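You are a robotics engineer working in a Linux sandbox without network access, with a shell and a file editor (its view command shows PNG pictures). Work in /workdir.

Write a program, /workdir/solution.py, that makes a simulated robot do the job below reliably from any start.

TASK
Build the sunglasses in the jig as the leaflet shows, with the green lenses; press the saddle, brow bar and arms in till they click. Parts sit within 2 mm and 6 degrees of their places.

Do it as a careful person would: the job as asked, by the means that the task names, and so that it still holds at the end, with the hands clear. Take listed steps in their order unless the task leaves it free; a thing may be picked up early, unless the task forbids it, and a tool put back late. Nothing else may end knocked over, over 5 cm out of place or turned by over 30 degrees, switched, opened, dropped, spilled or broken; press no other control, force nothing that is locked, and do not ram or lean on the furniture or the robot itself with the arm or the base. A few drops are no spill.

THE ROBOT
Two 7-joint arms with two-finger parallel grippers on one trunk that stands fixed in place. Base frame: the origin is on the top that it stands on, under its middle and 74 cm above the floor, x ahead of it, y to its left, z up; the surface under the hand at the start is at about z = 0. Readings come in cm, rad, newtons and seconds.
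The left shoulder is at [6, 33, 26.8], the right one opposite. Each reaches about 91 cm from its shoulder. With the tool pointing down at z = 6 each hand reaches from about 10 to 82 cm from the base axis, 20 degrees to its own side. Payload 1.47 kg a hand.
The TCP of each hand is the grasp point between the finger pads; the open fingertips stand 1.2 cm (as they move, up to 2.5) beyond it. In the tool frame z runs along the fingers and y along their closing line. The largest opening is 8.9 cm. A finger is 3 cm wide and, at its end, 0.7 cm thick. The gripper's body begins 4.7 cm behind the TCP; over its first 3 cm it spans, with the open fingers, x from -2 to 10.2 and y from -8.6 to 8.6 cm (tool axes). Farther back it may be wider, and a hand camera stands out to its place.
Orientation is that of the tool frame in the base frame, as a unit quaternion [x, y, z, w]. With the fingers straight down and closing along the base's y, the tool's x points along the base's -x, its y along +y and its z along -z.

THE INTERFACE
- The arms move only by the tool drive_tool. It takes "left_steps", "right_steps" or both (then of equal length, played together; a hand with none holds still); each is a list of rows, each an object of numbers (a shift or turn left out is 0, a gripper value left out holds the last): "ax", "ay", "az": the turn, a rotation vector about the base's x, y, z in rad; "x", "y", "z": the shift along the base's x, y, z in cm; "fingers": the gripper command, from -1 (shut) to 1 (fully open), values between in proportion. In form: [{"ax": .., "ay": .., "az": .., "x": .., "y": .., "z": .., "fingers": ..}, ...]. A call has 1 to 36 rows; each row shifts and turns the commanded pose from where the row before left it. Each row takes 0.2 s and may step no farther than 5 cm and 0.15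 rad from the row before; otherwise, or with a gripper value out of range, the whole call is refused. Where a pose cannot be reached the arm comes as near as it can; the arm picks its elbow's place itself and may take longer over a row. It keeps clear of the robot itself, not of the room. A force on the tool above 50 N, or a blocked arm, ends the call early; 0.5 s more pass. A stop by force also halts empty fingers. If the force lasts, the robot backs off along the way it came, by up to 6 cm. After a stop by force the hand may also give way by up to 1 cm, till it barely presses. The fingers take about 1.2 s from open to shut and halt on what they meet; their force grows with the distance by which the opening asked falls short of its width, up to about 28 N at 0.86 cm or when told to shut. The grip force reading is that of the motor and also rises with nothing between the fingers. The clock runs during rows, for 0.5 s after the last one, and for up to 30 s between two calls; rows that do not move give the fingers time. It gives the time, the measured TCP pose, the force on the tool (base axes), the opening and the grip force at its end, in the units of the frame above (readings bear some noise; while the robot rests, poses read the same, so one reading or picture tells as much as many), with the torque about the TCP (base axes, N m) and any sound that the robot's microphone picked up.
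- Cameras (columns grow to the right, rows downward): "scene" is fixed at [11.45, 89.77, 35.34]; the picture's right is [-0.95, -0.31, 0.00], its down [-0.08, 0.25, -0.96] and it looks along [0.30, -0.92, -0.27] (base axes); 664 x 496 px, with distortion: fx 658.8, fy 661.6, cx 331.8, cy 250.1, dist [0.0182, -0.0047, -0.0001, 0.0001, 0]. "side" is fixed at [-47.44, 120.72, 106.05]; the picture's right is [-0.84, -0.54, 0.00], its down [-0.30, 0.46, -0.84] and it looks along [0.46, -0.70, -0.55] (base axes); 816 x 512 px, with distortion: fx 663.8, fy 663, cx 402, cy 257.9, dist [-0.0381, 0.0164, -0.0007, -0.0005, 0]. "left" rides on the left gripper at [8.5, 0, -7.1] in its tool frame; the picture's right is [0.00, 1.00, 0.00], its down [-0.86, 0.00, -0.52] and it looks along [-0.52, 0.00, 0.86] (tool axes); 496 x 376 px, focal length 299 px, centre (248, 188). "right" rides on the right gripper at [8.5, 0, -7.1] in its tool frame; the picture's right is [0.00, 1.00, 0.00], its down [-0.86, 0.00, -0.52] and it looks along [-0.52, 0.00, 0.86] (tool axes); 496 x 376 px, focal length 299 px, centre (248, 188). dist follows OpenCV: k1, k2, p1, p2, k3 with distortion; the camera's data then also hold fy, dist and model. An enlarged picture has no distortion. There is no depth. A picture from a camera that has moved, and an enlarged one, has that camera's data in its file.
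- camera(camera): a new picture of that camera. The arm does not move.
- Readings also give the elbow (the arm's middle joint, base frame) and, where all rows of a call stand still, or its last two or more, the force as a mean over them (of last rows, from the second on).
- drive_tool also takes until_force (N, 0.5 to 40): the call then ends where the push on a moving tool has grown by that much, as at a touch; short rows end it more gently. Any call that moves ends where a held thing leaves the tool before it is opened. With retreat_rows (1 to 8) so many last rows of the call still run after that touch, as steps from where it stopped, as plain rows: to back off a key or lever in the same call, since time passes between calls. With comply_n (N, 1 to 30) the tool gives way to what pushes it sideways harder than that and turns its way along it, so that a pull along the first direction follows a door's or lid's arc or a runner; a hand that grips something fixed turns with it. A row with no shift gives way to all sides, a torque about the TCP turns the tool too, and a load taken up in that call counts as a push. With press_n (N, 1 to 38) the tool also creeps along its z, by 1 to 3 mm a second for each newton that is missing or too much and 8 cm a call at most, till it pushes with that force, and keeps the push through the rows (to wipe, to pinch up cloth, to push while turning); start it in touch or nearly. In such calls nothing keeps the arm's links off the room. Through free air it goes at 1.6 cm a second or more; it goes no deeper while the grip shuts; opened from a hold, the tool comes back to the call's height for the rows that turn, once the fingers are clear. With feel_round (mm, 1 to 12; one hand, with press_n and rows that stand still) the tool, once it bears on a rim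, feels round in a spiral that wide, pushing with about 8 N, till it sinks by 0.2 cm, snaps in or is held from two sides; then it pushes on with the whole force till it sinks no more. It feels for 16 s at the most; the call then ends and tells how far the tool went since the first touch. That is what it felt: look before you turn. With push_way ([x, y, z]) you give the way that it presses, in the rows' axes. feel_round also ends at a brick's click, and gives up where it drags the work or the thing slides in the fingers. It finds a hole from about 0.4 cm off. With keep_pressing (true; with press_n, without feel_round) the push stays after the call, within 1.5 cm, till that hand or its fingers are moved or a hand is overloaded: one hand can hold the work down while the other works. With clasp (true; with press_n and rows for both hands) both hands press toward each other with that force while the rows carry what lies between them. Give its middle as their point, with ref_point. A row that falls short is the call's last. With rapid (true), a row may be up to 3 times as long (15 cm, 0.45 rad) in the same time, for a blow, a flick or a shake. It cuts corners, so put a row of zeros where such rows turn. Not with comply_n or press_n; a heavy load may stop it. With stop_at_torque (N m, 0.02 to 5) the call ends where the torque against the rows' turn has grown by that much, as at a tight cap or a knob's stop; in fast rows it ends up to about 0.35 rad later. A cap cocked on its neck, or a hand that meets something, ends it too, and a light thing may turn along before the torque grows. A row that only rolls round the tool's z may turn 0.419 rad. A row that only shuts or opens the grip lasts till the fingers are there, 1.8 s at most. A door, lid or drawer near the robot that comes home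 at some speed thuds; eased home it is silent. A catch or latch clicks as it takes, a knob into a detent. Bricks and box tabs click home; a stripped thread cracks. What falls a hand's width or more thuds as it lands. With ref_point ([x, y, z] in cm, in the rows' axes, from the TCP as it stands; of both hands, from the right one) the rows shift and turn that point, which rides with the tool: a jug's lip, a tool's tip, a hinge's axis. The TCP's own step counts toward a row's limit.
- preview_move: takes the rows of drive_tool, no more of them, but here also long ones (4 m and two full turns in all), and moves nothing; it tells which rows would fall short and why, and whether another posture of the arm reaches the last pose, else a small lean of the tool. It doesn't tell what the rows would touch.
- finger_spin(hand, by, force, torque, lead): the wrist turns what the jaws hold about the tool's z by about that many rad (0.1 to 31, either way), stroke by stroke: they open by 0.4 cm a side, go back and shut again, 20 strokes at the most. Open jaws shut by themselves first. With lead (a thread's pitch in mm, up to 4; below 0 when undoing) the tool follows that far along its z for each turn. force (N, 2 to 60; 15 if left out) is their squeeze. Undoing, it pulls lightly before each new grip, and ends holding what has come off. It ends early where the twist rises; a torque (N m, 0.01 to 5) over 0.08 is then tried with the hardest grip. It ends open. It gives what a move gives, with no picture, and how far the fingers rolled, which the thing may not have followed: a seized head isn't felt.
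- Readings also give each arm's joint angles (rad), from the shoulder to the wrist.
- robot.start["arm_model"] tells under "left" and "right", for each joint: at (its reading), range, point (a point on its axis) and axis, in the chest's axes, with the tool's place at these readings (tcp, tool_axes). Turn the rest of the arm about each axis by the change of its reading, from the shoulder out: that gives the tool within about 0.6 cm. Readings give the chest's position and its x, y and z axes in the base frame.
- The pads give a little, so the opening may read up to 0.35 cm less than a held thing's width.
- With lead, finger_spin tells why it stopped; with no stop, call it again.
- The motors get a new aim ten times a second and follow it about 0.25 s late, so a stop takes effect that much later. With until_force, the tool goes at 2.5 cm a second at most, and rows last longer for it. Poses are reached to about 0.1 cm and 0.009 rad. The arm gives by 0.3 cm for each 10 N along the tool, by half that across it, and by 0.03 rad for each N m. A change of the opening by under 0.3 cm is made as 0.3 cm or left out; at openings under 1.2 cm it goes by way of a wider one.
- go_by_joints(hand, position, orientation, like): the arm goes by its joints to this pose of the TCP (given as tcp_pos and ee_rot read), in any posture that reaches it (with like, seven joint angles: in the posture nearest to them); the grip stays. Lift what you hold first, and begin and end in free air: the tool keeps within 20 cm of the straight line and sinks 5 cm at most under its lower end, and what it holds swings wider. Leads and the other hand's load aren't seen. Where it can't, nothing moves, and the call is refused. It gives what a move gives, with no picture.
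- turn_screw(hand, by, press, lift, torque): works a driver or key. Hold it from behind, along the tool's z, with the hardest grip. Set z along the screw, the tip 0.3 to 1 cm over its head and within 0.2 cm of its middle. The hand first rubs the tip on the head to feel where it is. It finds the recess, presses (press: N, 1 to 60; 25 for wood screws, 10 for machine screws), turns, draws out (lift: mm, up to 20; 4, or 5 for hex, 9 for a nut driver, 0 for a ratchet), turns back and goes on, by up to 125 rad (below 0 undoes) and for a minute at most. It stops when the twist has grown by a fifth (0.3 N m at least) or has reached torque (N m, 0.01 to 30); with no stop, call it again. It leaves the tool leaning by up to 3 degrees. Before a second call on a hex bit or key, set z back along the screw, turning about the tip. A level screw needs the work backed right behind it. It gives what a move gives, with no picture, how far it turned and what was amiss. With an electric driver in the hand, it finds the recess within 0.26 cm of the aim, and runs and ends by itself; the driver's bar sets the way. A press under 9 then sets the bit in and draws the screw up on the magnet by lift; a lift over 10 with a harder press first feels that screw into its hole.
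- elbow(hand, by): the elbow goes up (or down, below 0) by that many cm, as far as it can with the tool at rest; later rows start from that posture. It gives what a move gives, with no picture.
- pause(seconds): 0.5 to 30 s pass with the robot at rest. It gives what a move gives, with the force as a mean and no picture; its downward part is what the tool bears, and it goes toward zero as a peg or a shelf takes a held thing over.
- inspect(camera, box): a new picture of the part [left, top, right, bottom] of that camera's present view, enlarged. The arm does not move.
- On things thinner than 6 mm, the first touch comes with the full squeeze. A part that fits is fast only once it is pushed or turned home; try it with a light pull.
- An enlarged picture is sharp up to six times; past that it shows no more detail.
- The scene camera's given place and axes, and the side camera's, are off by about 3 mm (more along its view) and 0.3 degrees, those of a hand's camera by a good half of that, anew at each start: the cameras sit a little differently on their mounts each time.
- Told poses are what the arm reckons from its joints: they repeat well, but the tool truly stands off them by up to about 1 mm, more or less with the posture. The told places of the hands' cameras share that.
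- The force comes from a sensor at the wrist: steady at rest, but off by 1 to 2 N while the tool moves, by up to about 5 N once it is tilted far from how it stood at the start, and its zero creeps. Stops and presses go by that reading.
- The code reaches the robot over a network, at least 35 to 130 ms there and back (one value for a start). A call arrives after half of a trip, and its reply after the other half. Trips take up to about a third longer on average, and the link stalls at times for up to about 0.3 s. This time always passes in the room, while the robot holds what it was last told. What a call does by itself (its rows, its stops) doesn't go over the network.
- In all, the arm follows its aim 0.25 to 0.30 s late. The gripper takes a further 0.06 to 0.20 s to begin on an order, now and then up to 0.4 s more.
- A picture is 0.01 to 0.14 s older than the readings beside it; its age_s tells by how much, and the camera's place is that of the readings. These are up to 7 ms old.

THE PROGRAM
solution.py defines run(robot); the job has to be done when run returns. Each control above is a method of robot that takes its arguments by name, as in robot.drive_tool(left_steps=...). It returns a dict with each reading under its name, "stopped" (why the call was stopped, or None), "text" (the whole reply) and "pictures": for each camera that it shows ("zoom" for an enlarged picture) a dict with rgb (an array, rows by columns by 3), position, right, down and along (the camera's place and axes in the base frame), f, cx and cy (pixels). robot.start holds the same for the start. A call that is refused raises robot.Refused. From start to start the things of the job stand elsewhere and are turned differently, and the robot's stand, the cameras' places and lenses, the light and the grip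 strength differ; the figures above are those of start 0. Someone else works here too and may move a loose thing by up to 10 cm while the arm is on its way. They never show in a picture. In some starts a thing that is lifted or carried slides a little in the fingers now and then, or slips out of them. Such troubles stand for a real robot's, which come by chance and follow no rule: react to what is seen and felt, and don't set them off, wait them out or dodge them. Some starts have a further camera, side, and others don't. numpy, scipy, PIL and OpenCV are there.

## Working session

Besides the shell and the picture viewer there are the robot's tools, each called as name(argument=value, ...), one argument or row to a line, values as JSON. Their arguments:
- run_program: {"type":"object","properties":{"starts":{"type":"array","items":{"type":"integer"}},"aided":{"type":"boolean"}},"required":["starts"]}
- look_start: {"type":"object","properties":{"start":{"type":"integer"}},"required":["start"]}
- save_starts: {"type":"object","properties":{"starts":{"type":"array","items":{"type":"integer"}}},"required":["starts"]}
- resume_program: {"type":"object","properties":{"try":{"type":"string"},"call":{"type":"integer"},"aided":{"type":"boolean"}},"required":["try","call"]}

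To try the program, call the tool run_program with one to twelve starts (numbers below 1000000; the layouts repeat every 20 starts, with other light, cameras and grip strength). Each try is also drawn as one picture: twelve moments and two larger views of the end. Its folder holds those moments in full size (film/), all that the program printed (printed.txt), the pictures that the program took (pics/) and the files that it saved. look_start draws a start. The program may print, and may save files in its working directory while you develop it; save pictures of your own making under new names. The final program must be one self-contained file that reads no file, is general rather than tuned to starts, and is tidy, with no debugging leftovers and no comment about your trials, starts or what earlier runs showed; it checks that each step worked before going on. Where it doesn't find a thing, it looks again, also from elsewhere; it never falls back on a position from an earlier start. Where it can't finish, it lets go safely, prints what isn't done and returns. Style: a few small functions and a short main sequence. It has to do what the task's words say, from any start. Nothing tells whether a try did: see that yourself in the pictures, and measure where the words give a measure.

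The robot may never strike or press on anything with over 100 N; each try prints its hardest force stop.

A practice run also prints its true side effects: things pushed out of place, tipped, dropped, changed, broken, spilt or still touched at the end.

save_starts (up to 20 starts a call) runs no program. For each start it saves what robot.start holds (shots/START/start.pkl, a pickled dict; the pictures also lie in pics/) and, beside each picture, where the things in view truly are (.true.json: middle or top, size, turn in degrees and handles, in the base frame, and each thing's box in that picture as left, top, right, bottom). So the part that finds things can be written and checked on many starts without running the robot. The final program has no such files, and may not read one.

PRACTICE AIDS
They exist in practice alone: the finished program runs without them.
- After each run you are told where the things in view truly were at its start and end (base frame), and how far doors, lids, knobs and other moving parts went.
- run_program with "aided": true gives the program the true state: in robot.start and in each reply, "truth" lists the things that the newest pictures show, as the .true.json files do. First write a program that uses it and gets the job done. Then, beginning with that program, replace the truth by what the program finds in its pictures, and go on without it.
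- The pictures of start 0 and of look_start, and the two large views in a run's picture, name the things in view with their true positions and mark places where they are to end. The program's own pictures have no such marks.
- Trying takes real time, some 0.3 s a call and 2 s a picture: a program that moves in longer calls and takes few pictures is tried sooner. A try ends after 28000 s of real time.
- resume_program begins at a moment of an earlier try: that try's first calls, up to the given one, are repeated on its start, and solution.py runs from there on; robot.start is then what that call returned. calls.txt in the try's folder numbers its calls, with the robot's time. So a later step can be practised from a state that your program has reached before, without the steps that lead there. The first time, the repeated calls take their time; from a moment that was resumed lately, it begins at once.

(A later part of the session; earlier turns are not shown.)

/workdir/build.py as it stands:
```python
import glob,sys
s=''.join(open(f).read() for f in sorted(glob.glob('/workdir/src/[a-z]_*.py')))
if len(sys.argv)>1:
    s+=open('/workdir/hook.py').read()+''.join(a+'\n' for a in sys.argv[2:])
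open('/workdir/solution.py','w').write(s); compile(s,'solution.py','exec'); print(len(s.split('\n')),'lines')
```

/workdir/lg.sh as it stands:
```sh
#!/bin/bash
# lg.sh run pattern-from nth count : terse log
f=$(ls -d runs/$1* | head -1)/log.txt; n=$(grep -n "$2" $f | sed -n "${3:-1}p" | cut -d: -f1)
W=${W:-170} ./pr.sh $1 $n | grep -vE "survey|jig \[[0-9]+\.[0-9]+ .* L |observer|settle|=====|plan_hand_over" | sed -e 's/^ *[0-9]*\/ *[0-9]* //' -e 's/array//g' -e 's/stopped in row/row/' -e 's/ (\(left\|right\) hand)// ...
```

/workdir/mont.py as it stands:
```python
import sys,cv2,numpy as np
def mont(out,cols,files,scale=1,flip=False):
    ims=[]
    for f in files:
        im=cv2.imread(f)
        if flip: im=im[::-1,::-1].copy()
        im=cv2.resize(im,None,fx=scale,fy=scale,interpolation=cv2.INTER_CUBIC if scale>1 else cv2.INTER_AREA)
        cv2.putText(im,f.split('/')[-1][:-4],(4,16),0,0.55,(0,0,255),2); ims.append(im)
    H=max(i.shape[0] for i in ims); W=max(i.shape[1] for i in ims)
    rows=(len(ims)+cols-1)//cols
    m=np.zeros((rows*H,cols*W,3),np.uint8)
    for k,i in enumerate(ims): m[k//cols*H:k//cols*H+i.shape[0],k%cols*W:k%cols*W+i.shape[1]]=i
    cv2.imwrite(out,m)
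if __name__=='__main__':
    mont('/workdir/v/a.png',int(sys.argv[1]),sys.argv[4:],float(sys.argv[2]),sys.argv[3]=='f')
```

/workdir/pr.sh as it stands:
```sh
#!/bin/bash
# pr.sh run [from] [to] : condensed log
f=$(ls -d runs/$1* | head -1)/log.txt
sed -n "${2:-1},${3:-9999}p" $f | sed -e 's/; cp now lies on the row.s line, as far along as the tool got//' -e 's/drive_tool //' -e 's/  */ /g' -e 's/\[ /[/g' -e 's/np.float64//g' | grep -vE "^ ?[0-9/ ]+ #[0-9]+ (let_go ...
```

run_program(
  starts=[207,209,210,211,213,214,217,218,219],
)

```text
start 207: the program ran to its end; ended at 927 s after 541 calls; force stops 0; side effects: none; picture: runs/057_start207/film.png
truly, at the start (base frame, cm): frame front middle [24.4, 26.6, 3.1], turned -91.0 degrees; green lens middle [21.6, -23.5, 3.4], turned -89.0 degrees; green lens middle [33.2, -23.2, 3.4], turned -89.0 degrees; nose saddle middle [40.8, 18.9, 1.5], turned -178.0 degrees; brow bar middle [31.9, 26.4, 2.9], turned -91.0 degrees; temple arm middle [30.5, -33.4, 3.2], turned -89.0 degrees; temple arm middle [30.7, -39.6, 3.2], turned -89.0 degrees; yellow lens middle [39.0, -23.1, 3.4], turned -89.0 degrees; yellow lens middle [27.4, -23.3, 3.4], turned -89.0 degrees; sunglasses leaflet middle [56.6, -0.9, 13.3], turned -88.0 degrees; left sunglasses parts board middle [31.4, 26.4, 2.1], turned -91.0 degrees; right sunglasses parts board middle [30.6, -31.4, 2.1], turned -89.0 degrees; frame jig middle [30.9, -4.5, 2.9], turned -90.0 degrees
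truly, at the end (base frame, cm): frame front middle [25.5, -4.4, 3.7], turned -90.0 degrees; green lens middle [25.0, -1.0, 4.1], turned 90.0 degrees; green lens middle [24.9, -7.9, 4.1], turned -90.0 degrees; nose saddle middle [-5.8, 7.5, 0.6], turned -177.0 degrees; brow bar middle [31.9, 26.4, 2.9], turned -91.0 degrees; temple arm middle [30.5, -33.4, 3.2], turned -89.0 degrees; temple arm middle [30.6, -39.6, 3.2], turned -89.0 degrees; yellow lens middle [27.3, -23.3, 3.4], turned -89.0 degrees; yellow lens middle [38.9, -23.1, 3.4], turned -89.0 degrees; left sunglasses parts board middle [31.4, 26.4, 2.1], turned -91.0 degrees; right sunglasses parts board middle [30.5, -31.4, 2.1], turned -89.0 degrees; frame jig middle [30.9, -4.5, 2.9], turned -90.0 degrees
Trouble: the nose saddle slipped out of the fingers
Trouble: the nose saddle was not found
Trouble: the nose saddle was not found
Trouble: the nose saddle was not found
Trouble: the nose saddle was not found
Trouble: the nose saddle was not found
Trouble: the nose saddle was not found
Trouble: the nose saddle was not found
Trouble: the nose saddle was not found
Trouble: the nose saddle was not found
Not done: nose saddle, brow bar, temple arm, temple arm
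END [1, 1, 1, 0, 0, 0, 0] 541 calls 0 clicks

start 209: the program ran to its end; ended at 451 s after 293 calls; force stops 0; side effects: none; picture: runs/057_start209/film.png
truly, at the start (base frame, cm): frame front middle [24.3, 29.0, 3.1], turned -93.0 degrees; green lens middle [20.0, -16.5, 3.4], turned -92.0 degrees; green lens middle [31.6, -17.0, 3.4], turned -92.0 degrees; nose saddle middle [40.3, 35.1, 1.5], turned 106.0 degrees; brow bar middle [31.7, 28.6, 2.9], turned -93.0 degrees; temple arm middle [28.3, -27.0, 3.2], turned -92.0 degrees; temple arm middle [28.1, -33.2, 3.2], turned -92.0 degrees; yellow lens middle [37.4, -17.2, 3.4], turned -92.0 degrees; sunglasses leaflet middle [58.5, 2.1, 13.3], turned -90.0 degrees; yellow lens middle [25.8, -16.8, 3.4], turned -92.0 degrees; frame jig middle [30.9, 0.5, 2.9], turned -90.0 degrees; left sunglasses parts board middle [31.2, 28.7, 2.1], turned -93.0 degrees; right sunglasses parts board middle [28.5, -25.0, 2.1], turned -92.0 degrees
truly, at the end (base frame, cm): frame front middle [25.4, 0.5, 3.7], turned -90.0 degrees; green lens middle [20.0, -16.5, 3.4], turned -92.0 degrees; green lens middle [24.9, -3.0, 4.1], turned -90.0 degrees; nose saddle middle [40.3, 35.1, 1.5], turned 106.0 degrees; brow bar middle [31.7, 28.6, 2.9], turned -93.0 degrees; temple arm middle [28.3, -27.0, 3.2], turned -92.0 degrees; temple arm middle [28.1, -33.2, 3.2], turned -92.0 degrees; yellow lens middle [25.8, -16.8, 3.4], turned -92.0 degrees; yellow lens middle [37.4, -17.2, 3.4], turned -92.0 degrees; right sunglasses parts board middle [28.5, -25.0, 2.1], turned -92.0 degrees; left sunglasses parts board middle [31.2, 28.7, 2.1], turned -93.0 degrees
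Trouble: the green lens is no longer where it was seen
Trouble: the green lens is no longer where it was seen
Trouble: the green lens is no longer where it was seen
Trouble: the green lens is no longer where it was seen
Trouble: the green lens is no longer where it was seen
Trouble: the green lens is no longer where it was seen
Trouble: the green lens is no longer where it was seen
Trouble: the green lens is no longer where it was seen
Trouble: the green lens is no longer where it was seen
Trouble: the green lens is no longer where it was seen
Not done: green lens, nose saddle, brow bar, temple arm, temple arm
END [1, 1, 0, 0, 0, 0, 0] 293 calls 0 clicks

start 210: the program ran to its end; ended at 531 s after 382 calls; force stops 0; side effects: none; picture: runs/057_start210/film.png
truly, at the start (base frame, cm): frame front middle [31.4, 32.5, 3.1], turned -130.0 degrees; green lens middle [23.0, -16.5, 3.4], turned -89.0 degrees; green lens middle [34.6, -16.2, 3.4], turned -89.0 degrees; nose saddle middle [41.8, 28.7, 1.5], turned 169.0 degrees; brow bar middle [37.6, 28.7, 2.9], turned -99.0 degrees; temple arm middle [32.0, -26.5, 3.2], turned -89.0 degrees; temple arm middle [32.1, -32.7, 3.2], turned -89.0 degrees; yellow lens middle [40.4, -16.1, 3.4], turned -89.0 degrees; sunglasses leaflet middle [59.1, -8.7, 13.3], turned -91.0 degrees; yellow lens middle [28.8, -16.4, 3.4], turned -89.0 degrees; right sunglasses parts board middle [32.1, -24.5, 2.1], turned -89.0 degrees; frame jig middle [35.9, 0.5, 2.9], turned -90.0 degrees; left sunglasses parts board middle [37.1, 28.8, 2.1], turned -99.0 degrees
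truly, at the end (base frame, cm): frame front middle [30.5, 0.5, 3.7], turned -90.0 degrees; green lens middle [29.9, 4.0, 4.1], turned 90.0 degrees; green lens middle [30.0, -2.9, 4.1], turned -90.0 degrees; nose saddle middle [30.2, 0.5, 4.2], turned -91.0 degrees; brow bar middle [29.9, 0.5, 5.9], turned -90.0 degrees; temple arm middle [37.2, 7.3, 5.2], turned -91.0 degrees; temple arm middle [37.2, -6.3, 5.2], turned -90.0 degrees; yellow lens middle [28.7, -16.3, 3.4], turned -88.0 degrees; yellow lens middle [40.3, -16.0, 3.4], turned -88.0 degrees; right sunglasses parts board middle [32.0, -24.4, 2.1], turned -88.0 degrees; left sunglasses parts board middle [36.9, 28.8, 2.1], turned -99.0 degrees
END [1, 1, 1, 1, 1, 1, 1] 382 calls 4 clicks

start 211: the program ran to its end; ended at 531 s after 381 calls; force stops 0; side effects: none; picture: runs/057_start211/film.png
truly, at the start (base frame, cm): frame front middle [34.6, 22.1, 3.1], turned 99.0 degrees; green lens middle [24.4, -18.0, 3.4], turned -93.0 degrees; green lens middle [36.0, -18.6, 3.4], turned -93.0 degrees; nose saddle middle [41.3, 19.5, 1.5], turned -157.0 degrees; brow bar middle [30.7, 27.7, 2.9], turned -80.0 degrees; temple arm middle [32.6, -28.6, 3.2], turned -93.0 degrees; temple arm middle [32.2, -34.8, 3.2], turned -93.0 degrees; yellow lens middle [41.8, -18.9, 3.4], turned -93.0 degrees; sunglasses leaflet middle [60.0, 10.9, 13.3], turned -100.0 degrees; frame jig middle [35.9, 0.5, 2.9], turned -90.0 degrees; yellow lens middle [30.2, -18.3, 3.4], turned -93.0 degrees; right sunglasses parts board middle [32.8, -26.6, 2.1], turned -93.0 degrees; left sunglasses parts board middle [30.2, 27.6, 2.1], turned -80.0 degrees
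truly, at the end (base frame, cm): frame front middle [30.4, 0.5, 3.7], turned -90.0 degrees; green lens middle [29.9, 3.9, 4.1], turned 90.0 degrees; green lens middle [29.9, -3.0, 4.1], turned -90.0 degrees; nose saddle middle [30.2, 0.5, 4.2], turned -90.0 degrees; brow bar middle [29.9, 0.5, 5.9], turned -90.0 degrees; temple arm middle [37.1, 7.3, 5.2], turned -90.0 degrees; temple arm middle [37.2, -6.4, 5.2], turned -90.0 degrees; yellow lens middle [30.0, -18.5, 3.4], turned -93.0 degrees; yellow lens middle [41.6, -19.1, 3.4], turned -93.0 degrees; left sunglasses parts board middle [30.2, 27.6, 2.1], turned -80.0 degrees; right sunglasses parts board middle [32.7, -26.8, 2.1], turned -92.0 degrees
END [1, 1, 1, 1, 1, 1, 1] 381 calls 4 clicks

start 213: the program ran to its end; ended at 538 s after 374 calls; force stops 0; side effects: none; picture: runs/057_start213/film.png
truly, at the start (base frame, cm): frame front middle [44.4, 20.4, 3.1], turned -67.0 degrees; green lens middle [23.2, -18.5, 3.4], turned -92.0 degrees; green lens middle [34.8, -18.8, 3.4], turned -92.0 degrees; nose saddle middle [28.4, 23.7, 1.5], turned -18.0 degrees; brow bar middle [35.7, 30.5, 2.9], turned -94.0 degrees; temple arm middle [31.6, -28.9, 3.2], turned -92.0 degrees; temple arm middle [31.4, -35.1, 3.2], turned -92.0 degrees; yellow lens middle [40.6, -19.0, 3.4], turned -92.0 degrees; yellow lens middle [29.0, -18.7, 3.4], turned -92.0 degrees; left sunglasses parts board middle [35.2, 30.6, 2.1], turned -94.0 degrees; frame jig middle [35.9, 0.5, 2.9], turned -90.0 degrees; sunglasses leaflet middle [62.3, -2.0, 13.3], turned -90.0 degrees; right sunglasses parts board middle [31.8, -26.9, 2.1], turned -92.0 degrees
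truly, at the end (base frame, cm): frame front middle [30.5, 0.5, 3.7], turned -90.0 degrees; green lens middle [29.9, 3.9, 4.1], turned 90.0 degrees; green lens middle [30.0, -2.9, 4.1], turned -90.0 degrees; nose saddle middle [30.2, 0.5, 4.2], turned -90.0 degrees; brow bar middle [30.0, 0.5, 5.9], turned -90.0 degrees; temple arm middle [37.2, 7.4, 5.2], turned -89.0 degrees; temple arm middle [37.2, -6.3, 5.2], turned -90.0 degrees; yellow lens middle [28.9, -18.7, 3.4], turned -91.0 degrees; yellow lens middle [40.5, -19.0, 3.4], turned -91.0 degrees; right sunglasses parts board middle [31.7, -27.0, 2.1], turned -91.0 degrees; left sunglasses parts board middle [35.0, 30.6, 2.1], turned -94.0 degrees
END [1, 1, 1, 1, 1, 1, 1] 374 calls 4 clicks

start 214: the program ran to its end; ended at 597 s after 418 calls; force stops 0; side effects: none; picture: runs/057_start214/film.png
truly, at the start (base frame, cm): frame front middle [28.8, 32.8, 3.1], turned -109.0 degrees; green lens middle [27.8, -17.5, 3.4], turned -97.0 degrees; green lens middle [39.3, -18.9, 3.4], turned -97.0 degrees; nose saddle middle [43.1, 22.8, 1.5], turned 13.0 degrees; brow bar middle [35.8, 30.3, 2.9], turned -109.0 degrees; temple arm middle [35.2, -28.6, 3.2], turned -97.0 degrees; temple arm middle [34.5, -34.8, 3.2], turned -97.0 degrees; yellow lens middle [33.6, -18.2, 3.4], turned -97.0 degrees; yellow lens middle [45.1, -19.6, 3.4], turned -97.0 degrees; left sunglasses parts board middle [35.4, 30.4, 2.1], turned -109.0 degrees; frame jig middle [35.9, 0.5, 2.9], turned -90.0 degrees; sunglasses leaflet middle [62.9, 2.8, 13.3], turned -89.0 degrees; right sunglasses parts board middle [35.6, -26.7, 2.1], turned -97.0 degrees
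truly, at the end (base frame, cm): frame front middle [30.5, 0.4, 3.7], turned -90.0 degrees; green lens middle [30.0, 3.9, 4.1], turned 90.0 degrees; green lens middle [29.9, -3.0, 4.1], turned -90.0 degrees; nose saddle middle [30.2, 0.5, 4.2], turned -90.0 degrees; brow bar middle [30.0, 0.4, 5.9], turned -90.0 degrees; temple arm middle [37.2, 7.3, 5.2], turned -90.0 degrees; temple arm middle [37.2, -6.4, 5.2], turned -90.0 degrees; yellow lens middle [33.5, -18.2, 3.4], turned -97.0 degrees; left sunglasses parts board middle [35.4, 30.4, 2.1], turned -109.0 degrees; right sunglasses parts board middle [35.6, -26.7, 2.1], turned -97.0 degrees; yellow lens middle [45.1, -19.5, 3.4], turned -97.0 degrees
Trouble: the nose saddle slipped out of the fingers
Trouble: the nose saddle slipped out of the fingers
END [1, 1, 1, 1, 1, 1, 1] 418 calls 4 clicks

start 217: the program ran to its end; ended at 557 s after 447 calls; force stops 0; side effects: none; picture: runs/057_start217/film.png
truly, at the start (base frame, cm): frame front middle [31.2, 14.9, 0.5], turned -170.0 degrees; green lens middle [23.2, -19.7, 3.4], turned -80.0 degrees; green lens middle [34.6, -17.6, 3.4], turned -80.0 degrees; nose saddle middle [33.1, 22.5, 1.5], turned 81.0 degrees; brow bar middle [37.8, 30.0, 2.9], turned -96.0 degrees; temple arm middle [33.5, -28.1, 3.2], turned -80.0 degrees; temple arm middle [34.7, -34.2, 3.2], turned -80.0 degrees; yellow lens middle [40.3, -16.5, 3.4], turned -80.0 degrees; yellow lens middle [28.9, -18.6, 3.4], turned -80.0 degrees; left sunglasses parts board middle [37.3, 30.0, 2.1], turned -96.0 degrees; right sunglasses parts board middle [33.3, -26.1, 2.1], turned -80.0 degrees; sunglasses leaflet middle [62.0, -6.8, 13.3], turned -91.0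 degrees; frame jig middle [35.9, 0.5, 2.9], turned -90.0 degrees
truly, at the end (base frame, cm): frame front middle [30.5, 0.6, 3.7], turned -90.0 degrees; green lens middle [30.0, 4.0, 4.1], turned 90.0 degrees; green lens middle [29.9, -2.9, 4.1], turned -90.0 degrees; nose saddle middle [30.2, 0.6, 4.2], turned -90.0 degrees; brow bar middle [29.9, 0.6, 5.9], turned -90.0 degrees; temple arm middle [37.2, 7.5, 5.2], turned -90.0 degrees; temple arm middle [37.2, -6.3, 5.2], turned -90.0 degrees; yellow lens middle [28.8, -18.5, 3.4], turned -79.0 degrees; yellow lens middle [40.2, -16.4, 3.4], turned -80.0 degrees; right sunglasses parts board middle [33.2, -26.0, 2.1], turned -79.0 degrees; left sunglasses parts board middle [37.1, 30.1, 2.1], turned -96.0 degrees
Trouble: the right arm found no way
Trouble: the right arm found no way
END [1, 1, 1, 1, 1, 1, 1] 417 calls 4 clicks

start 218: the program ran to its end; ended at 513 s after 377 calls; force stops 0; side effects: none; picture: runs/057_start218/film.png
truly, at the start (base frame, cm): frame front middle [19.9, 33.1, 3.1], turned 74.0 degrees; green lens middle [17.3, -18.8, 3.4], turned -82.0 degrees; green lens middle [28.8, -17.2, 3.4], turned -82.0 degrees; nose saddle middle [36.8, 41.7, 1.5], turned 78.0 degrees; brow bar middle [26.3, 33.3, 2.9], turned -95.0 degrees; temple arm middle [27.4, -27.6, 3.2], turned -82.0 degrees; temple arm middle [28.3, -33.8, 3.2], turned -82.0 degrees; sunglasses leaflet middle [53.4, -2.0, 13.3], turned -90.0 degrees; yellow lens middle [34.5, -16.3, 3.4], turned -82.0 degrees; yellow lens middle [23.0, -18.0, 3.4], turned -82.0 degrees; frame jig middle [25.9, 0.5, 2.9], turned -90.0 degrees; left sunglasses parts board middle [25.8, 33.4, 2.1], turned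 -95.0 degrees; right sunglasses parts board middle [27.2, -25.6, 2.1], turned -82.0 degrees
truly, at the end (base frame, cm): frame front middle [20.5, 0.5, 3.7], turned -90.0 degrees; green lens middle [20.0, 3.9, 4.1], turned 90.0 degrees; green lens middle [19.9, -2.9, 4.1], turned -90.0 degrees; nose saddle middle [20.2, 0.5, 4.2], turned -88.0 degrees; brow bar middle [19.9, 0.5, 5.9], turned -90.0 degrees; temple arm middle [27.2, 7.3, 5.2], turned -90.0 degrees; temple arm middle [27.2, -6.4, 5.2], turned -90.0 degrees; yellow lens middle [23.0, -18.1, 3.4], turned -81.0 degrees; yellow lens middle [34.5, -16.4, 3.4], turned -81.0 degrees; right sunglasses parts board middle [27.2, -25.7, 2.1], turned -81.0 degrees; left sunglasses parts board middle [25.8, 33.4, 2.1], turned -95.0 degrees; sunglasses leaflet middle [53.4, -2.0, 13.3], turned -90.0 degrees
END [1, 1, 1, 1, 1, 1, 1] 377 calls 4 clicks

start 219: the program ran to its end; ended at 498 s after 357 calls; force stops 0; side effects: none; picture: runs/057_start219/film.png
truly, at the start (base frame, cm): frame front middle [30.2, 29.3, 3.1], turned -71.0 degrees; green lens middle [25.1, -19.9, 3.4], turned -87.0 degrees; green lens middle [36.7, -19.3, 3.4], turned -87.0 degrees; nose saddle middle [49.8, 28.3, 0.9], turned -79.0 degrees; brow bar middle [36.9, 27.1, 2.9], turned -77.0 degrees; temple arm middle [34.3, -29.6, 3.2], turned -87.0 degrees; temple arm middle [34.5, -35.8, 3.2], turned -87.0 degrees; yellow lens middle [42.5, -19.1, 3.4], turned -87.0 degrees; left sunglasses parts board middle [36.4, 27.0, 2.1], turned -77.0 degrees; yellow lens middle [30.9, -19.6, 3.4], turned -87.0 degrees; right sunglasses parts board middle [34.3, -27.6, 2.1], turned -87.0 degrees; frame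 jig middle [35.9, 0.5, 2.9], turned -90.0 degrees; sunglasses leaflet middle [63.3, 2.8, 13.3], turned -90.0 degrees
truly, at the end (base frame, cm): frame front middle [30.5, 0.5, 3.7], turned -90.0 degrees; green lens middle [30.0, 3.9, 4.1], turned 90.0 degrees; green lens middle [30.0, -2.9, 4.1], turned -90.0 degrees; nose saddle middle [30.2, 0.5, 4.2], turned -90.0 degrees; brow bar middle [29.9, 0.5, 5.9], turned -90.0 degrees; temple arm middle [37.2, 7.3, 5.2], turned -90.0 degrees; temple arm middle [37.2, -6.3, 5.2], turned -90.0 degrees; yellow lens middle [30.8, -19.6, 3.4], turned -87.0 degrees; yellow lens middle [42.4, -19.0, 3.4], turned -87.0 degrees; right sunglasses parts board middle [34.2, -27.6, 2.1], turned -87.0 degrees; left sunglasses parts board middle [36.4, 27.0, 2.1], turned -77.0 degrees
Trouble: the temple arm slipped out of the fingers
END [1, 1, 1, 1, 1, 1, 1] 357 calls 4 clicks
```

```bash
cd /workdir && W=220 ./lg.sh 057_start207 "===== nose" 1 24; echo; W=220 ./lg.sh 057_start209 "===== green" 2 22
```

```text
#170 seen d025_saddle [0.8] (([40.84, 18.91, 1.57]), 'low 1.25', ([0. , -0.03, 0. , 0.13, 0. , 0.02]))
#170 left grasp 1 w1.02 open 2.42 tilt 17
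#174 coverage 1.00 d026_ready
#176 width 0.96
#179 >> go_by_joints {} stopped: the held thing left the tool; cp is now the measured one [38.38 9.74 18.06] [0.7 -0.2 0.4]
#179 !! the nose saddle slipped out of the fingers
#185 blobs b027 []
#187 blobs b028 []
#189 blobs b029 []
#192 blobs b030 []
#195 blobs b031 []
#197 blobs b032 []
#200 blobs b033 []
#202 blobs b034 []
#205 blobs b035 []
#207 blobs b036 []
#209 blobs b037 []
#211 blobs b038 []
#213 blobs b039 []
#215 blobs b040 []
#218 blobs b041 []
#220 blobs b042 []
#220 !! the nose saddle was not found
#225 blobs b043 []

#115 seen d017_lens [0.73] (([19.99, -16.5 , 3.39]), 'low 1.50', ([0.01, -0.04, -0. , -1.1 , 0.01, -0.01]))
#115 left grasp 1 w0.22 open 1.62 tilt 1
#123 coverage 0.02 d018_ready
#123 !! the green lens is no longer where it was seen
#134 seen d019_lens [0.74] (([19.98, -16.52, 3.37]), 'low 1.47', ([0.01, -0.01, -0.03, -0.04, -0.05, 0.06]))
#134 left grasp 1 w0.22 open 1.62 tilt 1
#141 coverage 0.19 d020_ready
#141 !! the green lens is no longer where it was seen
#152 seen d021_lens [0.73] (([19.98, -16.51, 3.37]), 'low 1.48', ([0. , 0. , 0.01, 0.03, 0.03, -0.02]))
#152 left grasp 1 w0.22 open 1.62 tilt 1
#160 coverage 0.04 d022_ready
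#160 !! the green lens is no longer where it was seen
#171 seen d023_lens [0.74] (([19.98, -16.5 , 3.4 ]), 'low 1.50', ([-0. , -0. , 0.02, -0.08, -0. , -0.07]))
#171 left grasp 1 w0.22 open 1.62 tilt 1
#179 coverage 0.02 d024_ready
#179 !! the green lens is no longer where it was seen
#190 seen d025_lens [0.74] (([19.97, -16.5 , 3.39]), 'low 1.50', ([0. , 0.01, -0. , 0.04, -0.02, 0.07]))
#190 left grasp 1 w0.22 open 1.62 tilt 1
#197 coverage 0.15 d026_ready
#197 !! the green lens is no longer where it was seen
#208 seen d027_lens [0.74] (([19.97, -16.5 , 3.39]), 'low 1.49', ([-0.01, -0.01, -0.01, -0.02, 0.07, -0.05]))
#208 left grasp 1 w0.22 open 1.62 tilt 1
```

```bash
cd /workdir && python mont.py 3 0.6 n runs/057_start209/d018_ready.jpg runs/057_start209/d020_ready.jpg runs/057_start209/d0{13,14,12}*.jpg 2>&1 | tail -1; ls runs/057_start209/*.jpg | head -14; cat runs/057_start207/calls.txt | sed -n 170,184p | cut -c1-200
```

```text
runs/057_start209/d002_front.jpg
runs/057_start209/d004_saddle.jpg
runs/057_start209/d005_front.jpg
runs/057_start209/d006_ready.jpg
runs/057_start209/d007_front.jpg
runs/057_start209/d008_front.jpg
runs/057_start209/d009_front.jpg
runs/057_start209/d010_front.jpg
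runs/057_start209/d011_lens.jpg
runs/057_start209/d012_ready.jpg
runs/057_start209/d013_lens.jpg
runs/057_start209/d014_lens.jpg
runs/057_start209/d015_lens.jpg
runs/057_start209/d016_lens.jpg
170 237.2 s inspect
171 239.2 s drive_tool
172 241.1 s go_by_joints
173 243.4 s drive_tool
174 243.5 s inspect
175 245.6 s drive_tool
176 247.1 s drive_tool
177 248.8 s drive_tool
178 250.2 s drive_tool
179 252.4 s go_by_joints
180 255.4 s go_by_joints
181 257.4 s drive_tool
182 257.6 s camera
183 257.7 s camera
184 260.5 s go_by_joints
```

View /workdir/v/a.png

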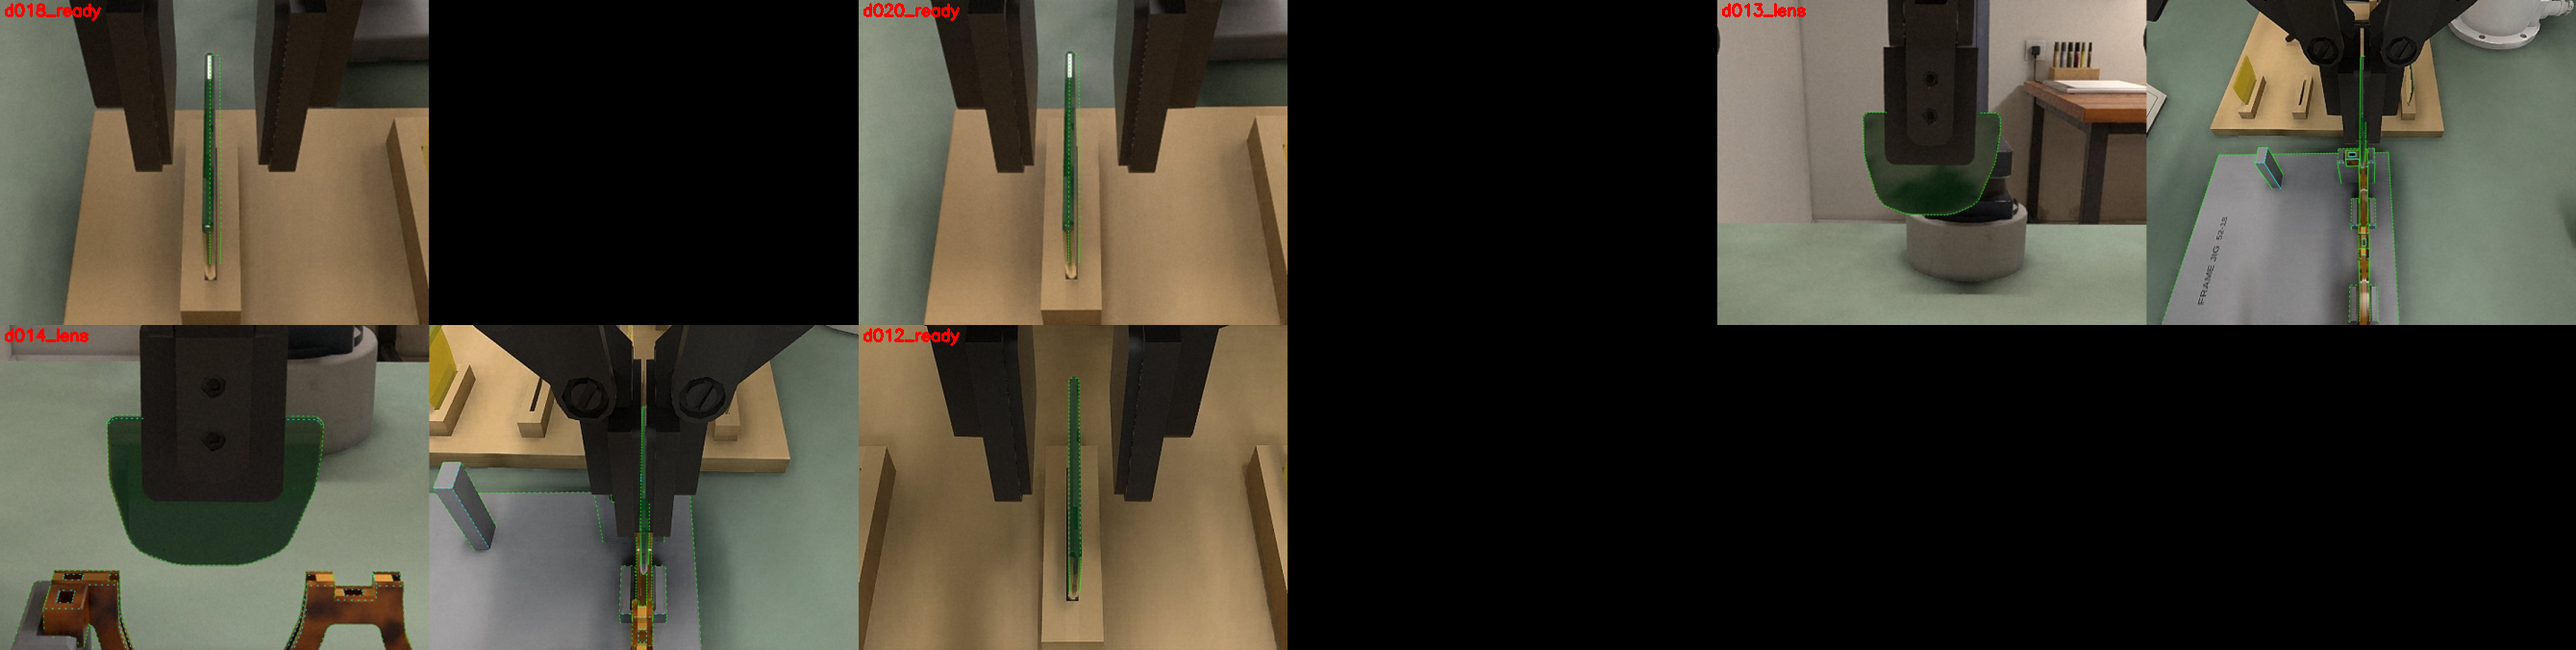

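View /workdir/runs/057_start207/film.png

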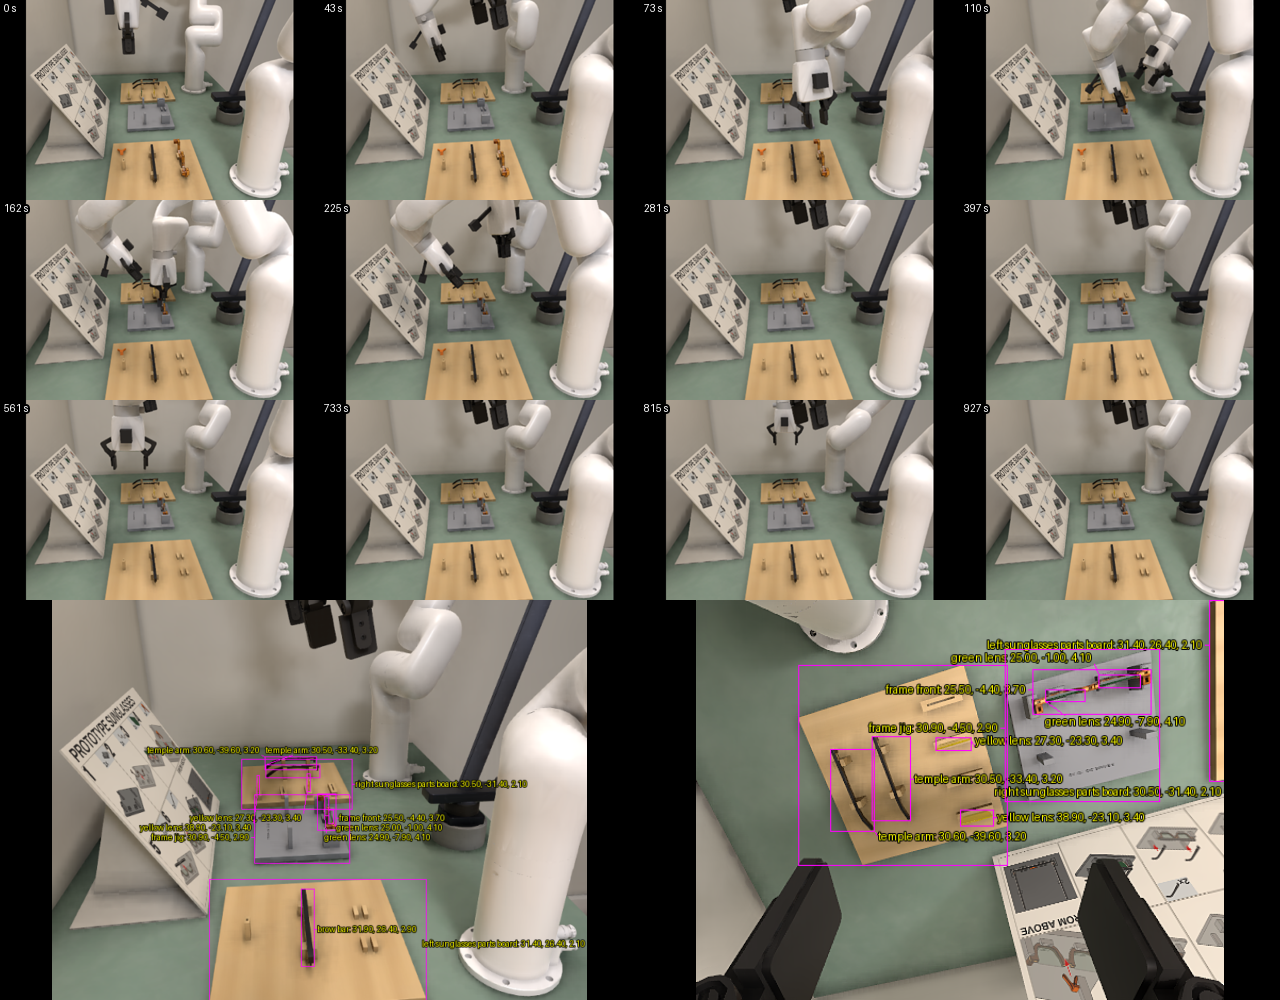

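```bash
cd /workdir && for f in $(grep -l "slipped out" runs/0{3,4,5}*/log.txt); do d=$(dirname $f); case $d in *04[5-9]_*|*05[0-6]_*) continue;; esac; echo "== $d"; grep -B6 -A12 "slipped out" $f | grep -E "grasp|held thing|slipped|seen|width|INJECT" | sed -e 's/  */ /g' -e 's/array//g' -e 's/; cp is now the measured one//' | cut -c1-170 | head -12; done 2>&1 | head -120
```

```text
grep: runs/03*/log.txt: No such file or directory
== runs/043_start172
 244/ 266 #159 left grasp 1 w1.02 open 2.42 tilt 18
 259/ 273 #165 width 1.0
 261/ 279 #168 >> go_by_joints {} stopped (left hand): the held thing left the tool [33.61 1.99 13.56] [ 0. 0. -0.6]
 265/ 279 #168 !!!!! TROUBLE the nose saddle slipped out of the fingers
 278/ 290 #178 seen d025_saddle [0.0, 0.72] (([28.34, 4.75, 2.39]), 'low 1.52', '')
 278/ 293 #178 left grasp 28 w0.52 open 1.22 tilt 10
== runs/044_start180
 188/ 167 #115 right grasp 11 w4.96 open 6.36 tilt 1
 201/ 177 #121 width 4.84
 201/ 178 #122 >> drive_tool {} stopped in row 3 (right hand): the held thing left the tool [35.72 -7.1 4.71] [-0.1 0. -0.2]
 202/ 178 #122 !!!!! TROUBLE the green lens slipped out of the fingers
 216/ 190 #133 seen d020_lens [0.0, 0.76] (([35.66, -7.99, 1.46]), 'low 1.29', '')
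 216/ 192 #133 right grasp 11 w4.96 open 6.36 tilt 1
== runs/044_start187
 217/ 231 #136 right grasp 18 w3.79 open 5.19 tilt 1
 228/ 238 #142 width 3.64
 228/ 239 #143 >> drive_tool {} stopped in row 3 (right hand): the held thing left the tool [33.06 -8.72 4.88] [0.1 0. 0.3]
 229/ 239 #143 !!!!! TROUBLE the green lens slipped out of the fingers
 242/ 252 #154 seen d022_lens [0.0, 0.83] (([31.79, -7.79, 1.48]), 'low 1.34', '')
 242/ 252 #154 right grasp 18 w3.79 open 5.19 tilt 1
 252/ 259 #160 width 3.64
 252/ 260 #161 >> drive_tool {} stopped in row 3 (right hand): the held thing left the tool [31.86 -8.66 4.59] [0.2 0. 0. ]
 253/ 260 #161 !!!!! TROUBLE the green lens slipped out of the fingers
 266/ 272 #172 seen d025_lens [0.0, 0.83] (([30.66, -7.66, 1.51]), 'low 1.37', '')
 266/ 273 #172 right grasp 18 w3.79 open 5.19 tilt 1
 276/ 280 #178 width 3.6
== runs/044_start189
 186/ 204 #122 right grasp -1 w3.88 open 5.28 tilt 20
 218/ 224 #128 width 3.8
 219/ 228 #130 >> drive_tool {} stopped in row 4 (right hand): the held thing left the tool [ 23.53 -23.29 9.75] [ 0.3 -0.5 0.6]
 220/ 228 #130 !!!!! TROUBLE the green lens slipped out of the fingers
 238/ 242 #141 seen d020_lens [0.0, 0.82] (([ 22.78, -21.72, 1.29]), 'low 1.14', '')
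 238/ 264 #141 right grasp -1 w4.15 open 5.55 tilt 20
 272/ 284 #147 width 3.85
 273/ 288 #149 >> drive_tool {} stopped in row 3 (right hand): the held thing left the tool [ 22.42 -22.26 9. ] [ 0.2 -0.6 0.4]
 274/ 288 #149 !!!!! TROUBLE the green lens slipped out of the fingers
 292/ 302 #160 seen d023_lens [0.0, 0.87] (([ 21.05, -21.63, 1.28]), 'low 1.15', '')
 292/ 303 #160 left grasp 9 w4.96 open 6.36 tilt 1
 336/ 356 #183 right grasp -1 w5.01 open 6.41 tilt 40
== runs/044_start194
 113/ 97 #68 ('grasp 1 w0.69', ([27.03, 2.33, 22.69]), ([ 0. , -0.71, -0.71]), ([ 0. , 0.71, -0.71]))
 122/ 112 #73 seen d010_front [0.63] (([34.95, 2.16, 20.54]), 'low 18.58', ([-0.03, -0.02, -0.03, -0.28, -0.17, -0.16]))
 126/ 117 #76 seen d011_front [0.65] (([34.94, 2.16, 20.51]), 'low 18.55', ([-0.01, -0.02, -0.02, -0.07, 0.01, 0.04]))
 131/ 124 #78 width 0.72
 140/ 143 #83 >> go_by_joints {} heard: thud | stopped (right hand): the held thing left the tool [31.18 0.88 17.54] [-0.6 0. 0. ]
 142/ 143 #83 !!!!! TROUBLE the frame front slipped out of the fingers
 159/ 157 #93 seen d013_front [0.0, 0.66] (([33.73, 6.59, 2. ]), 'low 1.46', '')
 159/ 162 #93 left grasp 38 w1.10 open 2.50 tilt 21
 175/ 171 #99 width 1.13
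== runs/057_start207
 237/ 294 #170 left grasp 1 w1.02 open 2.42 tilt 17
 247/ 301 #176 width 0.96
 250/ 306 #179 >> go_by_joints {} stopped (left hand): the held thing left the tool [38.38 9.74 18.06] [ 0.7 -0.2 0.4]
 252/ 306 #179 !!!!! TROUBLE the nose saddle slipped out of the fingers
== runs/057_start214
 214/ 261 #151 width 0.94
 228/ 281 #161 >> drive_tool {} stopped in row 4 (left hand): the held thing left the tool [33.34 0.42 8.85] [0. 0.6 0.8]
 230/ 281 #161 !!!!! TROUBLE the nose saddle slipped out of the fingers
 249/ 297 #171 seen d026_saddle [0.05, 0.02] NONE
 264/ 309 #178 seen d028_saddle [0.0, 0.82] (([35.28, -1.2 , 2.09]), 'low 1.45', '')
 264/ 312 #178 right grasp 19 w2.58 open 3.98 tilt 30
 278/ 322 #184 width 2.59
 279/ 326 #186 >> drive_tool {} stopped in row 4 (right hand): the held thing left the tool [35.07 -0.3 11.16] [-0.1 0.3 -0.6]
 280/ 326 #186 !!!!! TROUBLE the nose saddle slipped out of the fingers
 296/ 342 #197 seen d031_saddle [0.0, 0.81] (([34.44, 3.09, 2.05]), 'low 1.43', '')
 296/ 343 #197 left grasp 19 w2.58 open 3.28 tilt 30
 308/ 352 #203 width 2.59
== runs/057_start219
 397/ 468 #294 right grasp 7 w0.44 open 1.84 tilt 30
 405/ 474 #300 width 0.44
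 406/ 478 #302 >> drive_tool {} stopped in row 4 (right hand): the held thing left the tool [ 32.15 -29.77 12.4 ] [-0.5 -0.6 0.2]
 408/ 478 #302 !!!!! TROUBLE the temple arm slipped out of the fingers
 428/ 496 #312 seen d043_arm [0.0, 0.79] (([ 33.84, -28.51, 3.22]), 'low 1.21', '')
 428/ 496 #312 right grasp 6 w0.44 open 1.84 tilt 41
 440/ 504 #318 width 0.44
```

```bash
cd /workdir && grep -n "heard" runs/057_start207/log.txt | cut -c1-200 | head; grep -n "thud" runs/*/log.txt | cut -c1-170 | sed 's/  */ /g' | head -30; cat > x_where.txt <<'E'
def INSTEAD(c):
    for k in range(3):
        for cam in ('scene','left'):
            r=c.robot.camera(camera=cam); print(r['time'], cam, [(t['name'],t.get('middle')) for t in r.get('truth',[]) if 'saddle' in t['name']])
        c.robot.pause(seconds=0.5)
E
python build.py dev "$(cat x_where.txt)" "RESUME=('057_start207',$(ls runs/057_start207/state*.pkl | sed 's/.*state//;s/.pkl//' | sort -n | sed -n 4p),1)"; ls runs/057_start207/state*
```

```text
runs/044_start180/log.txt:54: 170/ 154 #104 >> drive_tool {} heard: thud [35.58 -6.89 15.38] [-0.1 -0.2 0.5]
runs/044_start180/log.txt:319: 1059/ 799 #621 >> drive_tool {} heard: thud [36.14 18.13 13.52] [-0.2 0. -0.4]
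runs/044_start180/log.txt:411: 1341/1066 #814 >> drive_tool {} heard: thud [35.26 -3.72 14.73] [ 0.8 -0.3 2. ]
runs/044_start187/log.txt:133: 383/ 370 #236 >> drive_tool {} heard: thud [20.83 -6.96 15.47] [ 0.2 -0.4 0.4]
runs/044_start187/log.txt:323: 935/ 837 #597 >> drive_tool {} heard: thud [ 29.68 -14.21 14.74] [ 1.8 -1.5 0.2]
runs/044_start187/log.txt:360: 1034/ 928 #673 >> drive_tool {} heard: thud [33.44 0.09 14.7 ] [ 1.3 -1.5 -0.3]
runs/044_start189/log.txt:24: 81/ 71 #49 >> drive_tool {} heard: thud [28.79 12.98 15.55] [0.3 0.1 0.4]
runs/044_start189/log.txt:114: 373/ 387 #194 >> go_by_joints {} heard: thud | stopped (right hand): the held thing left the tool; cp is now the measured one [ 22.24 -2
runs/044_start189/log.txt:196: 621/ 587 #319 >> drive_tool {} heard: thud [28.88 3.51 12.63] [-0.3 -0.7 0.4]
runs/044_start189/log.txt:286: 902/ 832 #502 >> drive_tool {} heard: thud [ 28.17 -30.55 13.01] [-0.2 -0.7 0.5]
runs/044_start194/log.txt:44: 140/ 143 #83 >> go_by_joints {} heard: thud | stopped (right hand): the held thing left the tool; cp is now the measured one [31.18 0.88
runs/044_start194/log.txt:83: 252/ 286 #152 >> drive_tool {} heard: thud [ 33.52 -12.42 13.92] [ 0.5 -0.7 0.8]
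runs/044_start194/log.txt:149: 434/ 425 #257 >> drive_tool {} heard: thud [31.42 -1.65 16.02] [ 0.1 -0.6 0.3]
runs/044_start194/log.txt:405: 1472/1168 #839 >> drive_tool {} heard: thud [40.62 -3.99 14.41] [-0.4 -0.4 0.8]
runs/050_start180/log.txt:94: 535/ 354 #354 >> drive_tool {} heard: thud [ 28.23 -22.58 39.72] [-0.3 -1.1 0.5]
runs/054_start180/log.txt:8: 239/ 53 #155 >> go_by_joints {} heard: thud | stopped (right hand): the held thing left the tool; cp is now the measured one [ 35.13 -18.
runs/056_start180/log.txt:32: 478/ 275 #295 >> go_by_joints {} heard: thud | stopped (right hand): the held thing left the tool; cp is now the measured one [22.69 3.4 
runs/056_start180/log.txt:38: 517/ 307 #322 >> go_by_joints {} heard: thud | stopped (right hand): the held thing left the tool; cp is now the measured one [22.34 7.69
1982 lines
runs/057_start207/state129.pkl
runs/057_start207/state162.pkl
runs/057_start207/state183.pkl
runs/057_start207/state223.pkl
runs/057_start207/state263.pkl
runs/057_start207/state303.pkl
runs/057_start207/state343.pkl
runs/057_start207/state36.pkl
runs/057_start207/state383.pkl
runs/057_start207/state423.pkl
runs/057_start207/state463.pkl
runs/057_start207/state503.pkl
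runs/057_start207/state83.pkl
```

resume_program(
  try="057_start207",
  call=179,
  aided=true,
)

```text
start 207: the program ran to its end; ended at 253 s after 1 calls; force stops 0; side effects: none; picture: runs/058_start207/film.png
truly, at the start (base frame, cm): frame front middle [24.4, 26.6, 3.1], turned -91.0 degrees; green lens middle [21.6, -23.5, 3.4], turned -89.0 degrees; green lens middle [33.2, -23.2, 3.4], turned -89.0 degrees; nose saddle middle [40.8, 18.9, 1.5], turned -178.0 degrees; brow bar middle [31.9, 26.4, 2.9], turned -91.0 degrees; temple arm middle [30.5, -33.4, 3.2], turned -89.0 degrees; temple arm middle [30.7, -39.6, 3.2], turned -89.0 degrees; yellow lens middle [39.0, -23.1, 3.4], turned -89.0 degrees; yellow lens middle [27.4, -23.3, 3.4], turned -89.0 degrees; sunglasses leaflet middle [56.6, -0.9, 13.3], turned -88.0 degrees; left sunglasses parts board middle [31.4, 26.4, 2.1], turned -91.0 degrees; right sunglasses parts board middle [30.6, -31.4, 2.1], turned -89.0 degrees; frame jig middle [30.9, -4.5, 2.9], turned -90.0 degrees
truly, at the end (base frame, cm): frame front middle [25.5, -4.4, 3.7], turned -90.0 degrees; green lens middle [25.0, -1.0, 4.1], turned 90.0 degrees; green lens middle [24.9, -7.9, 4.1], turned -90.0 degrees; nose saddle middle [-5.3, 7.2, 1.3], turned 161.0 degrees; brow bar middle [31.9, 26.4, 2.9], turned -91.0 degrees; temple arm middle [30.5, -33.4, 3.2], turned -89.0 degrees; temple arm middle [30.6, -39.6, 3.2], turned -89.0 degrees; sunglasses leaflet middle [56.6, -0.9, 13.3], turned -88.0 degrees; frame jig middle [30.9, -4.5, 2.9], turned -90.0 degrees; left sunglasses parts board middle [31.4, 26.4, 2.1], turned -91.0 degrees; yellow lens middle [38.9, -23.1, 3.4], turned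 -89.0 degrees; yellow lens middle [27.3, -23.3, 3.4], turned -89.0 degrees; right sunglasses parts board middle [30.5, -31.4, 2.1], turned -89.0 degrees
Traceback (most recent call last):
  File "solution.py", line 1943, in run
    return INSTEAD(cell)
  File "solution.py", line 1979, in INSTEAD
    r=c.robot.camera(camera=cam); print(r['time'], cam, [(t['name'],t.get('middle')) for t in r.get('truth',[]) if 'saddle' in t['name']])
                                        ~^^^^^^^^
KeyError: 'time'
END [1, 1, 1, 0, 0, 0, 0] 163 calls 0 clicks
```

```bash
cd /workdir && for f in runs/043*/log.txt runs/057*/log.txt; do echo "== $(basename $(dirname $f))"; awk '/===== nose/{p=1} /===== brow/{p=0} p' $f | grep -E "grasp|width|meas|slipped" | sed -e 's/  */ /g' -e 's/array//g' -e 's/vs seat.*//' -e 's/\[ /[/g' -e 's/^ *\([0-9]*\)\/ *[0-9]* #[0-9]*/\1/' -e 's/meas d[0-9]*_saddle//'| cut -c1-110 | head -5; done
```

```text
== 043_start160
228 left grasp 1 w1.02 open 2.42 tilt 17
241 width 1.04
255  [0.66] moved [0.01 0.17 0.04 -1.4 0.21 0.04] 
287 right grasp 0 w1.02 open 2.42 tilt 17
298 width 0.96
== 043_start162
210 left grasp 1 w1.02 open 2.42 tilt 17
221 width 0.99
235  [0.64] moved [0.01 0.13 -0.04 -0.47 0.15 0.45] 
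238  [0.68] moved [-0.01 -0.06 -0.03 0.65 -0.03 0.17] 
244  [0.71] moved [0.01 0. 0.01 -1.32 0.14 0.07] 
== 043_start163
230 left grasp 5 w1.02 open 2.42 tilt 42
246 width 1.01
260  [0.72] moved [0.03 -0.04 -0.03 -0.26 0.09 -0.02] 
263  [0.62] moved [-0.04 -0.06 -0.06 0.61 -0.01 -0.12] 
271  [0.7] moved [0.03 0.04 0.06 -1.05 0.12 0.04] 
== 043_start165
206 left grasp 1 w1.02 open 2.42 tilt 17
220 width 1.01
235  [0.66] moved [0.02 -0.01 0.06 -1.04 0.11 0.51] 
238  [0.7] moved [-0.02 -0.05 -0.02 0.24 -0.12 0.22] 
243  [0.75] moved [-0.01 -0.01 -0. -0.49 -0.15 0.1 ] 
== 043_start166
234 left grasp 9 w1.02 open 2.42 tilt 8
253 width 1.06
281 left grasp 1 w1.02 open 2.42 tilt 17
297 width 1.06
312  [0.7] moved [-0.03 -0.09 0.03 -0.1 0.12 -0.47] 
== 043_start168
222 left grasp 0 w1.02 open 2.42 tilt 15
232 width 1.04
245  [0.59] moved [-0.01 0.14 -0.02 -0.69 -0.09 0.01] 
275 right grasp 1 w1.02 open 2.42 tilt 17
288 width 0.99
== 043_start172
244 left grasp 1 w1.02 open 2.42 tilt 18
259 width 1.0
261 >> go_by_joints {} stopped (left hand): the held thing left the tool; cp is now the measured one [33.61 1.
265 !!!!! TROUBLE the nose saddle slipped out of the fingers
278 left grasp 28 w0.52 open 1.22 tilt 10
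== 043_start177
== 057_start207
237 left grasp 1 w1.02 open 2.42 tilt 17
247 width 0.96
250 >> go_by_joints {} stopped (left hand): the held thing left the tool; cp is now the measured one [38.38 9.
252 !!!!! TROUBLE the nose saddle slipped out of the fingers
== 057_start209
== 057_start210
222 left grasp 0 w1.02 open 2.42 tilt 17
232 width 1.01
250  [0.6] moved [-0.06 0.04 0.06 -1.03 0.01 0.18] 
253  [0.72] moved [0.01 0. 0.02 0. -0.03 -0.01] 
259  [0.7] moved [0. -0.01 -0.02 -0.88 -0.01 -0.12] 
== 057_start211
213 left grasp 0 w1.02 open 2.42 tilt 18
228 width 1.0
244  [0.69] moved [0.03 -0.02 0.06 -1.22 0.04 0.48] 
248  [0.63] moved [0.03 -0.04 -0. 0.79 -0.01 0.19] 
256  [0.65] moved [-0.02 0.02 -0.03 -0.97 0.01 0.07] 
== 057_start213
230 left grasp 1 w1.02 open 2.42 tilt 17
243 width 0.97
258  [0.67] moved [-0.02 -0.01 -0.08 -0.52 -0.05 0.35] 
261  [0.66] moved [0.04 -0.04 -0.02 0.16 -0.09 0.07] 
264  [0.69] moved [-0.04 -0.03 0.01 -0.41 -0.25 0.02] 
== 057_start214
204 left grasp 0 w1.02 open 2.42 tilt 17
214 width 0.94
228  [0.6] moved [-0. -0.07 -0.07 0.74 0.04 0.89] 
228 >> drive_tool {} stopped in row 4 (left hand): the held thing left the tool; cp is now the measured one [3
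230 !!!!! TROUBLE the nose saddle slipped out of the fingers
== 057_start217
265 left grasp 0 w1.02 open 2.42 tilt 17
274 width 0.95
290  [0.68] moved [-0.07 0.01 0.03 -0.94 0.05 0.55] 
293  [0.65] moved [0. -0.06 -0.01 1. -0.04 0.17] 
298  [0.69] moved [-0. 0.04 -0.03 -1.23 -0.02 0.1 ] 
== 057_start218
237 left grasp 0 w1.02 open 2.42 tilt 17
246 width 0.99
259  [0.64] moved [0.01 -0.02 -0.02 -1.5 -0.02 0.37] 
262  [0.67] moved [0.02 -0.01 -0. 0.6 -0.24 0.48] 
267  [0.7] moved [0.01 0.01 -0.03 -1.1 -0.01 0.16] 
== 057_start219
210 left grasp 1 w1.02 open 2.42 tilt 13
220 width 0.96
234  [0.66] moved [0.01 -0.01 0.03 -0.55 0.03 0.3 ] 
237  [0.71] moved [-0.02 -0.03 -0.02 0.7 -0.13 0.03] 
240  [0.7] moved [0. 0.02 0.09 -0.84 -0.1 0.11] 
```

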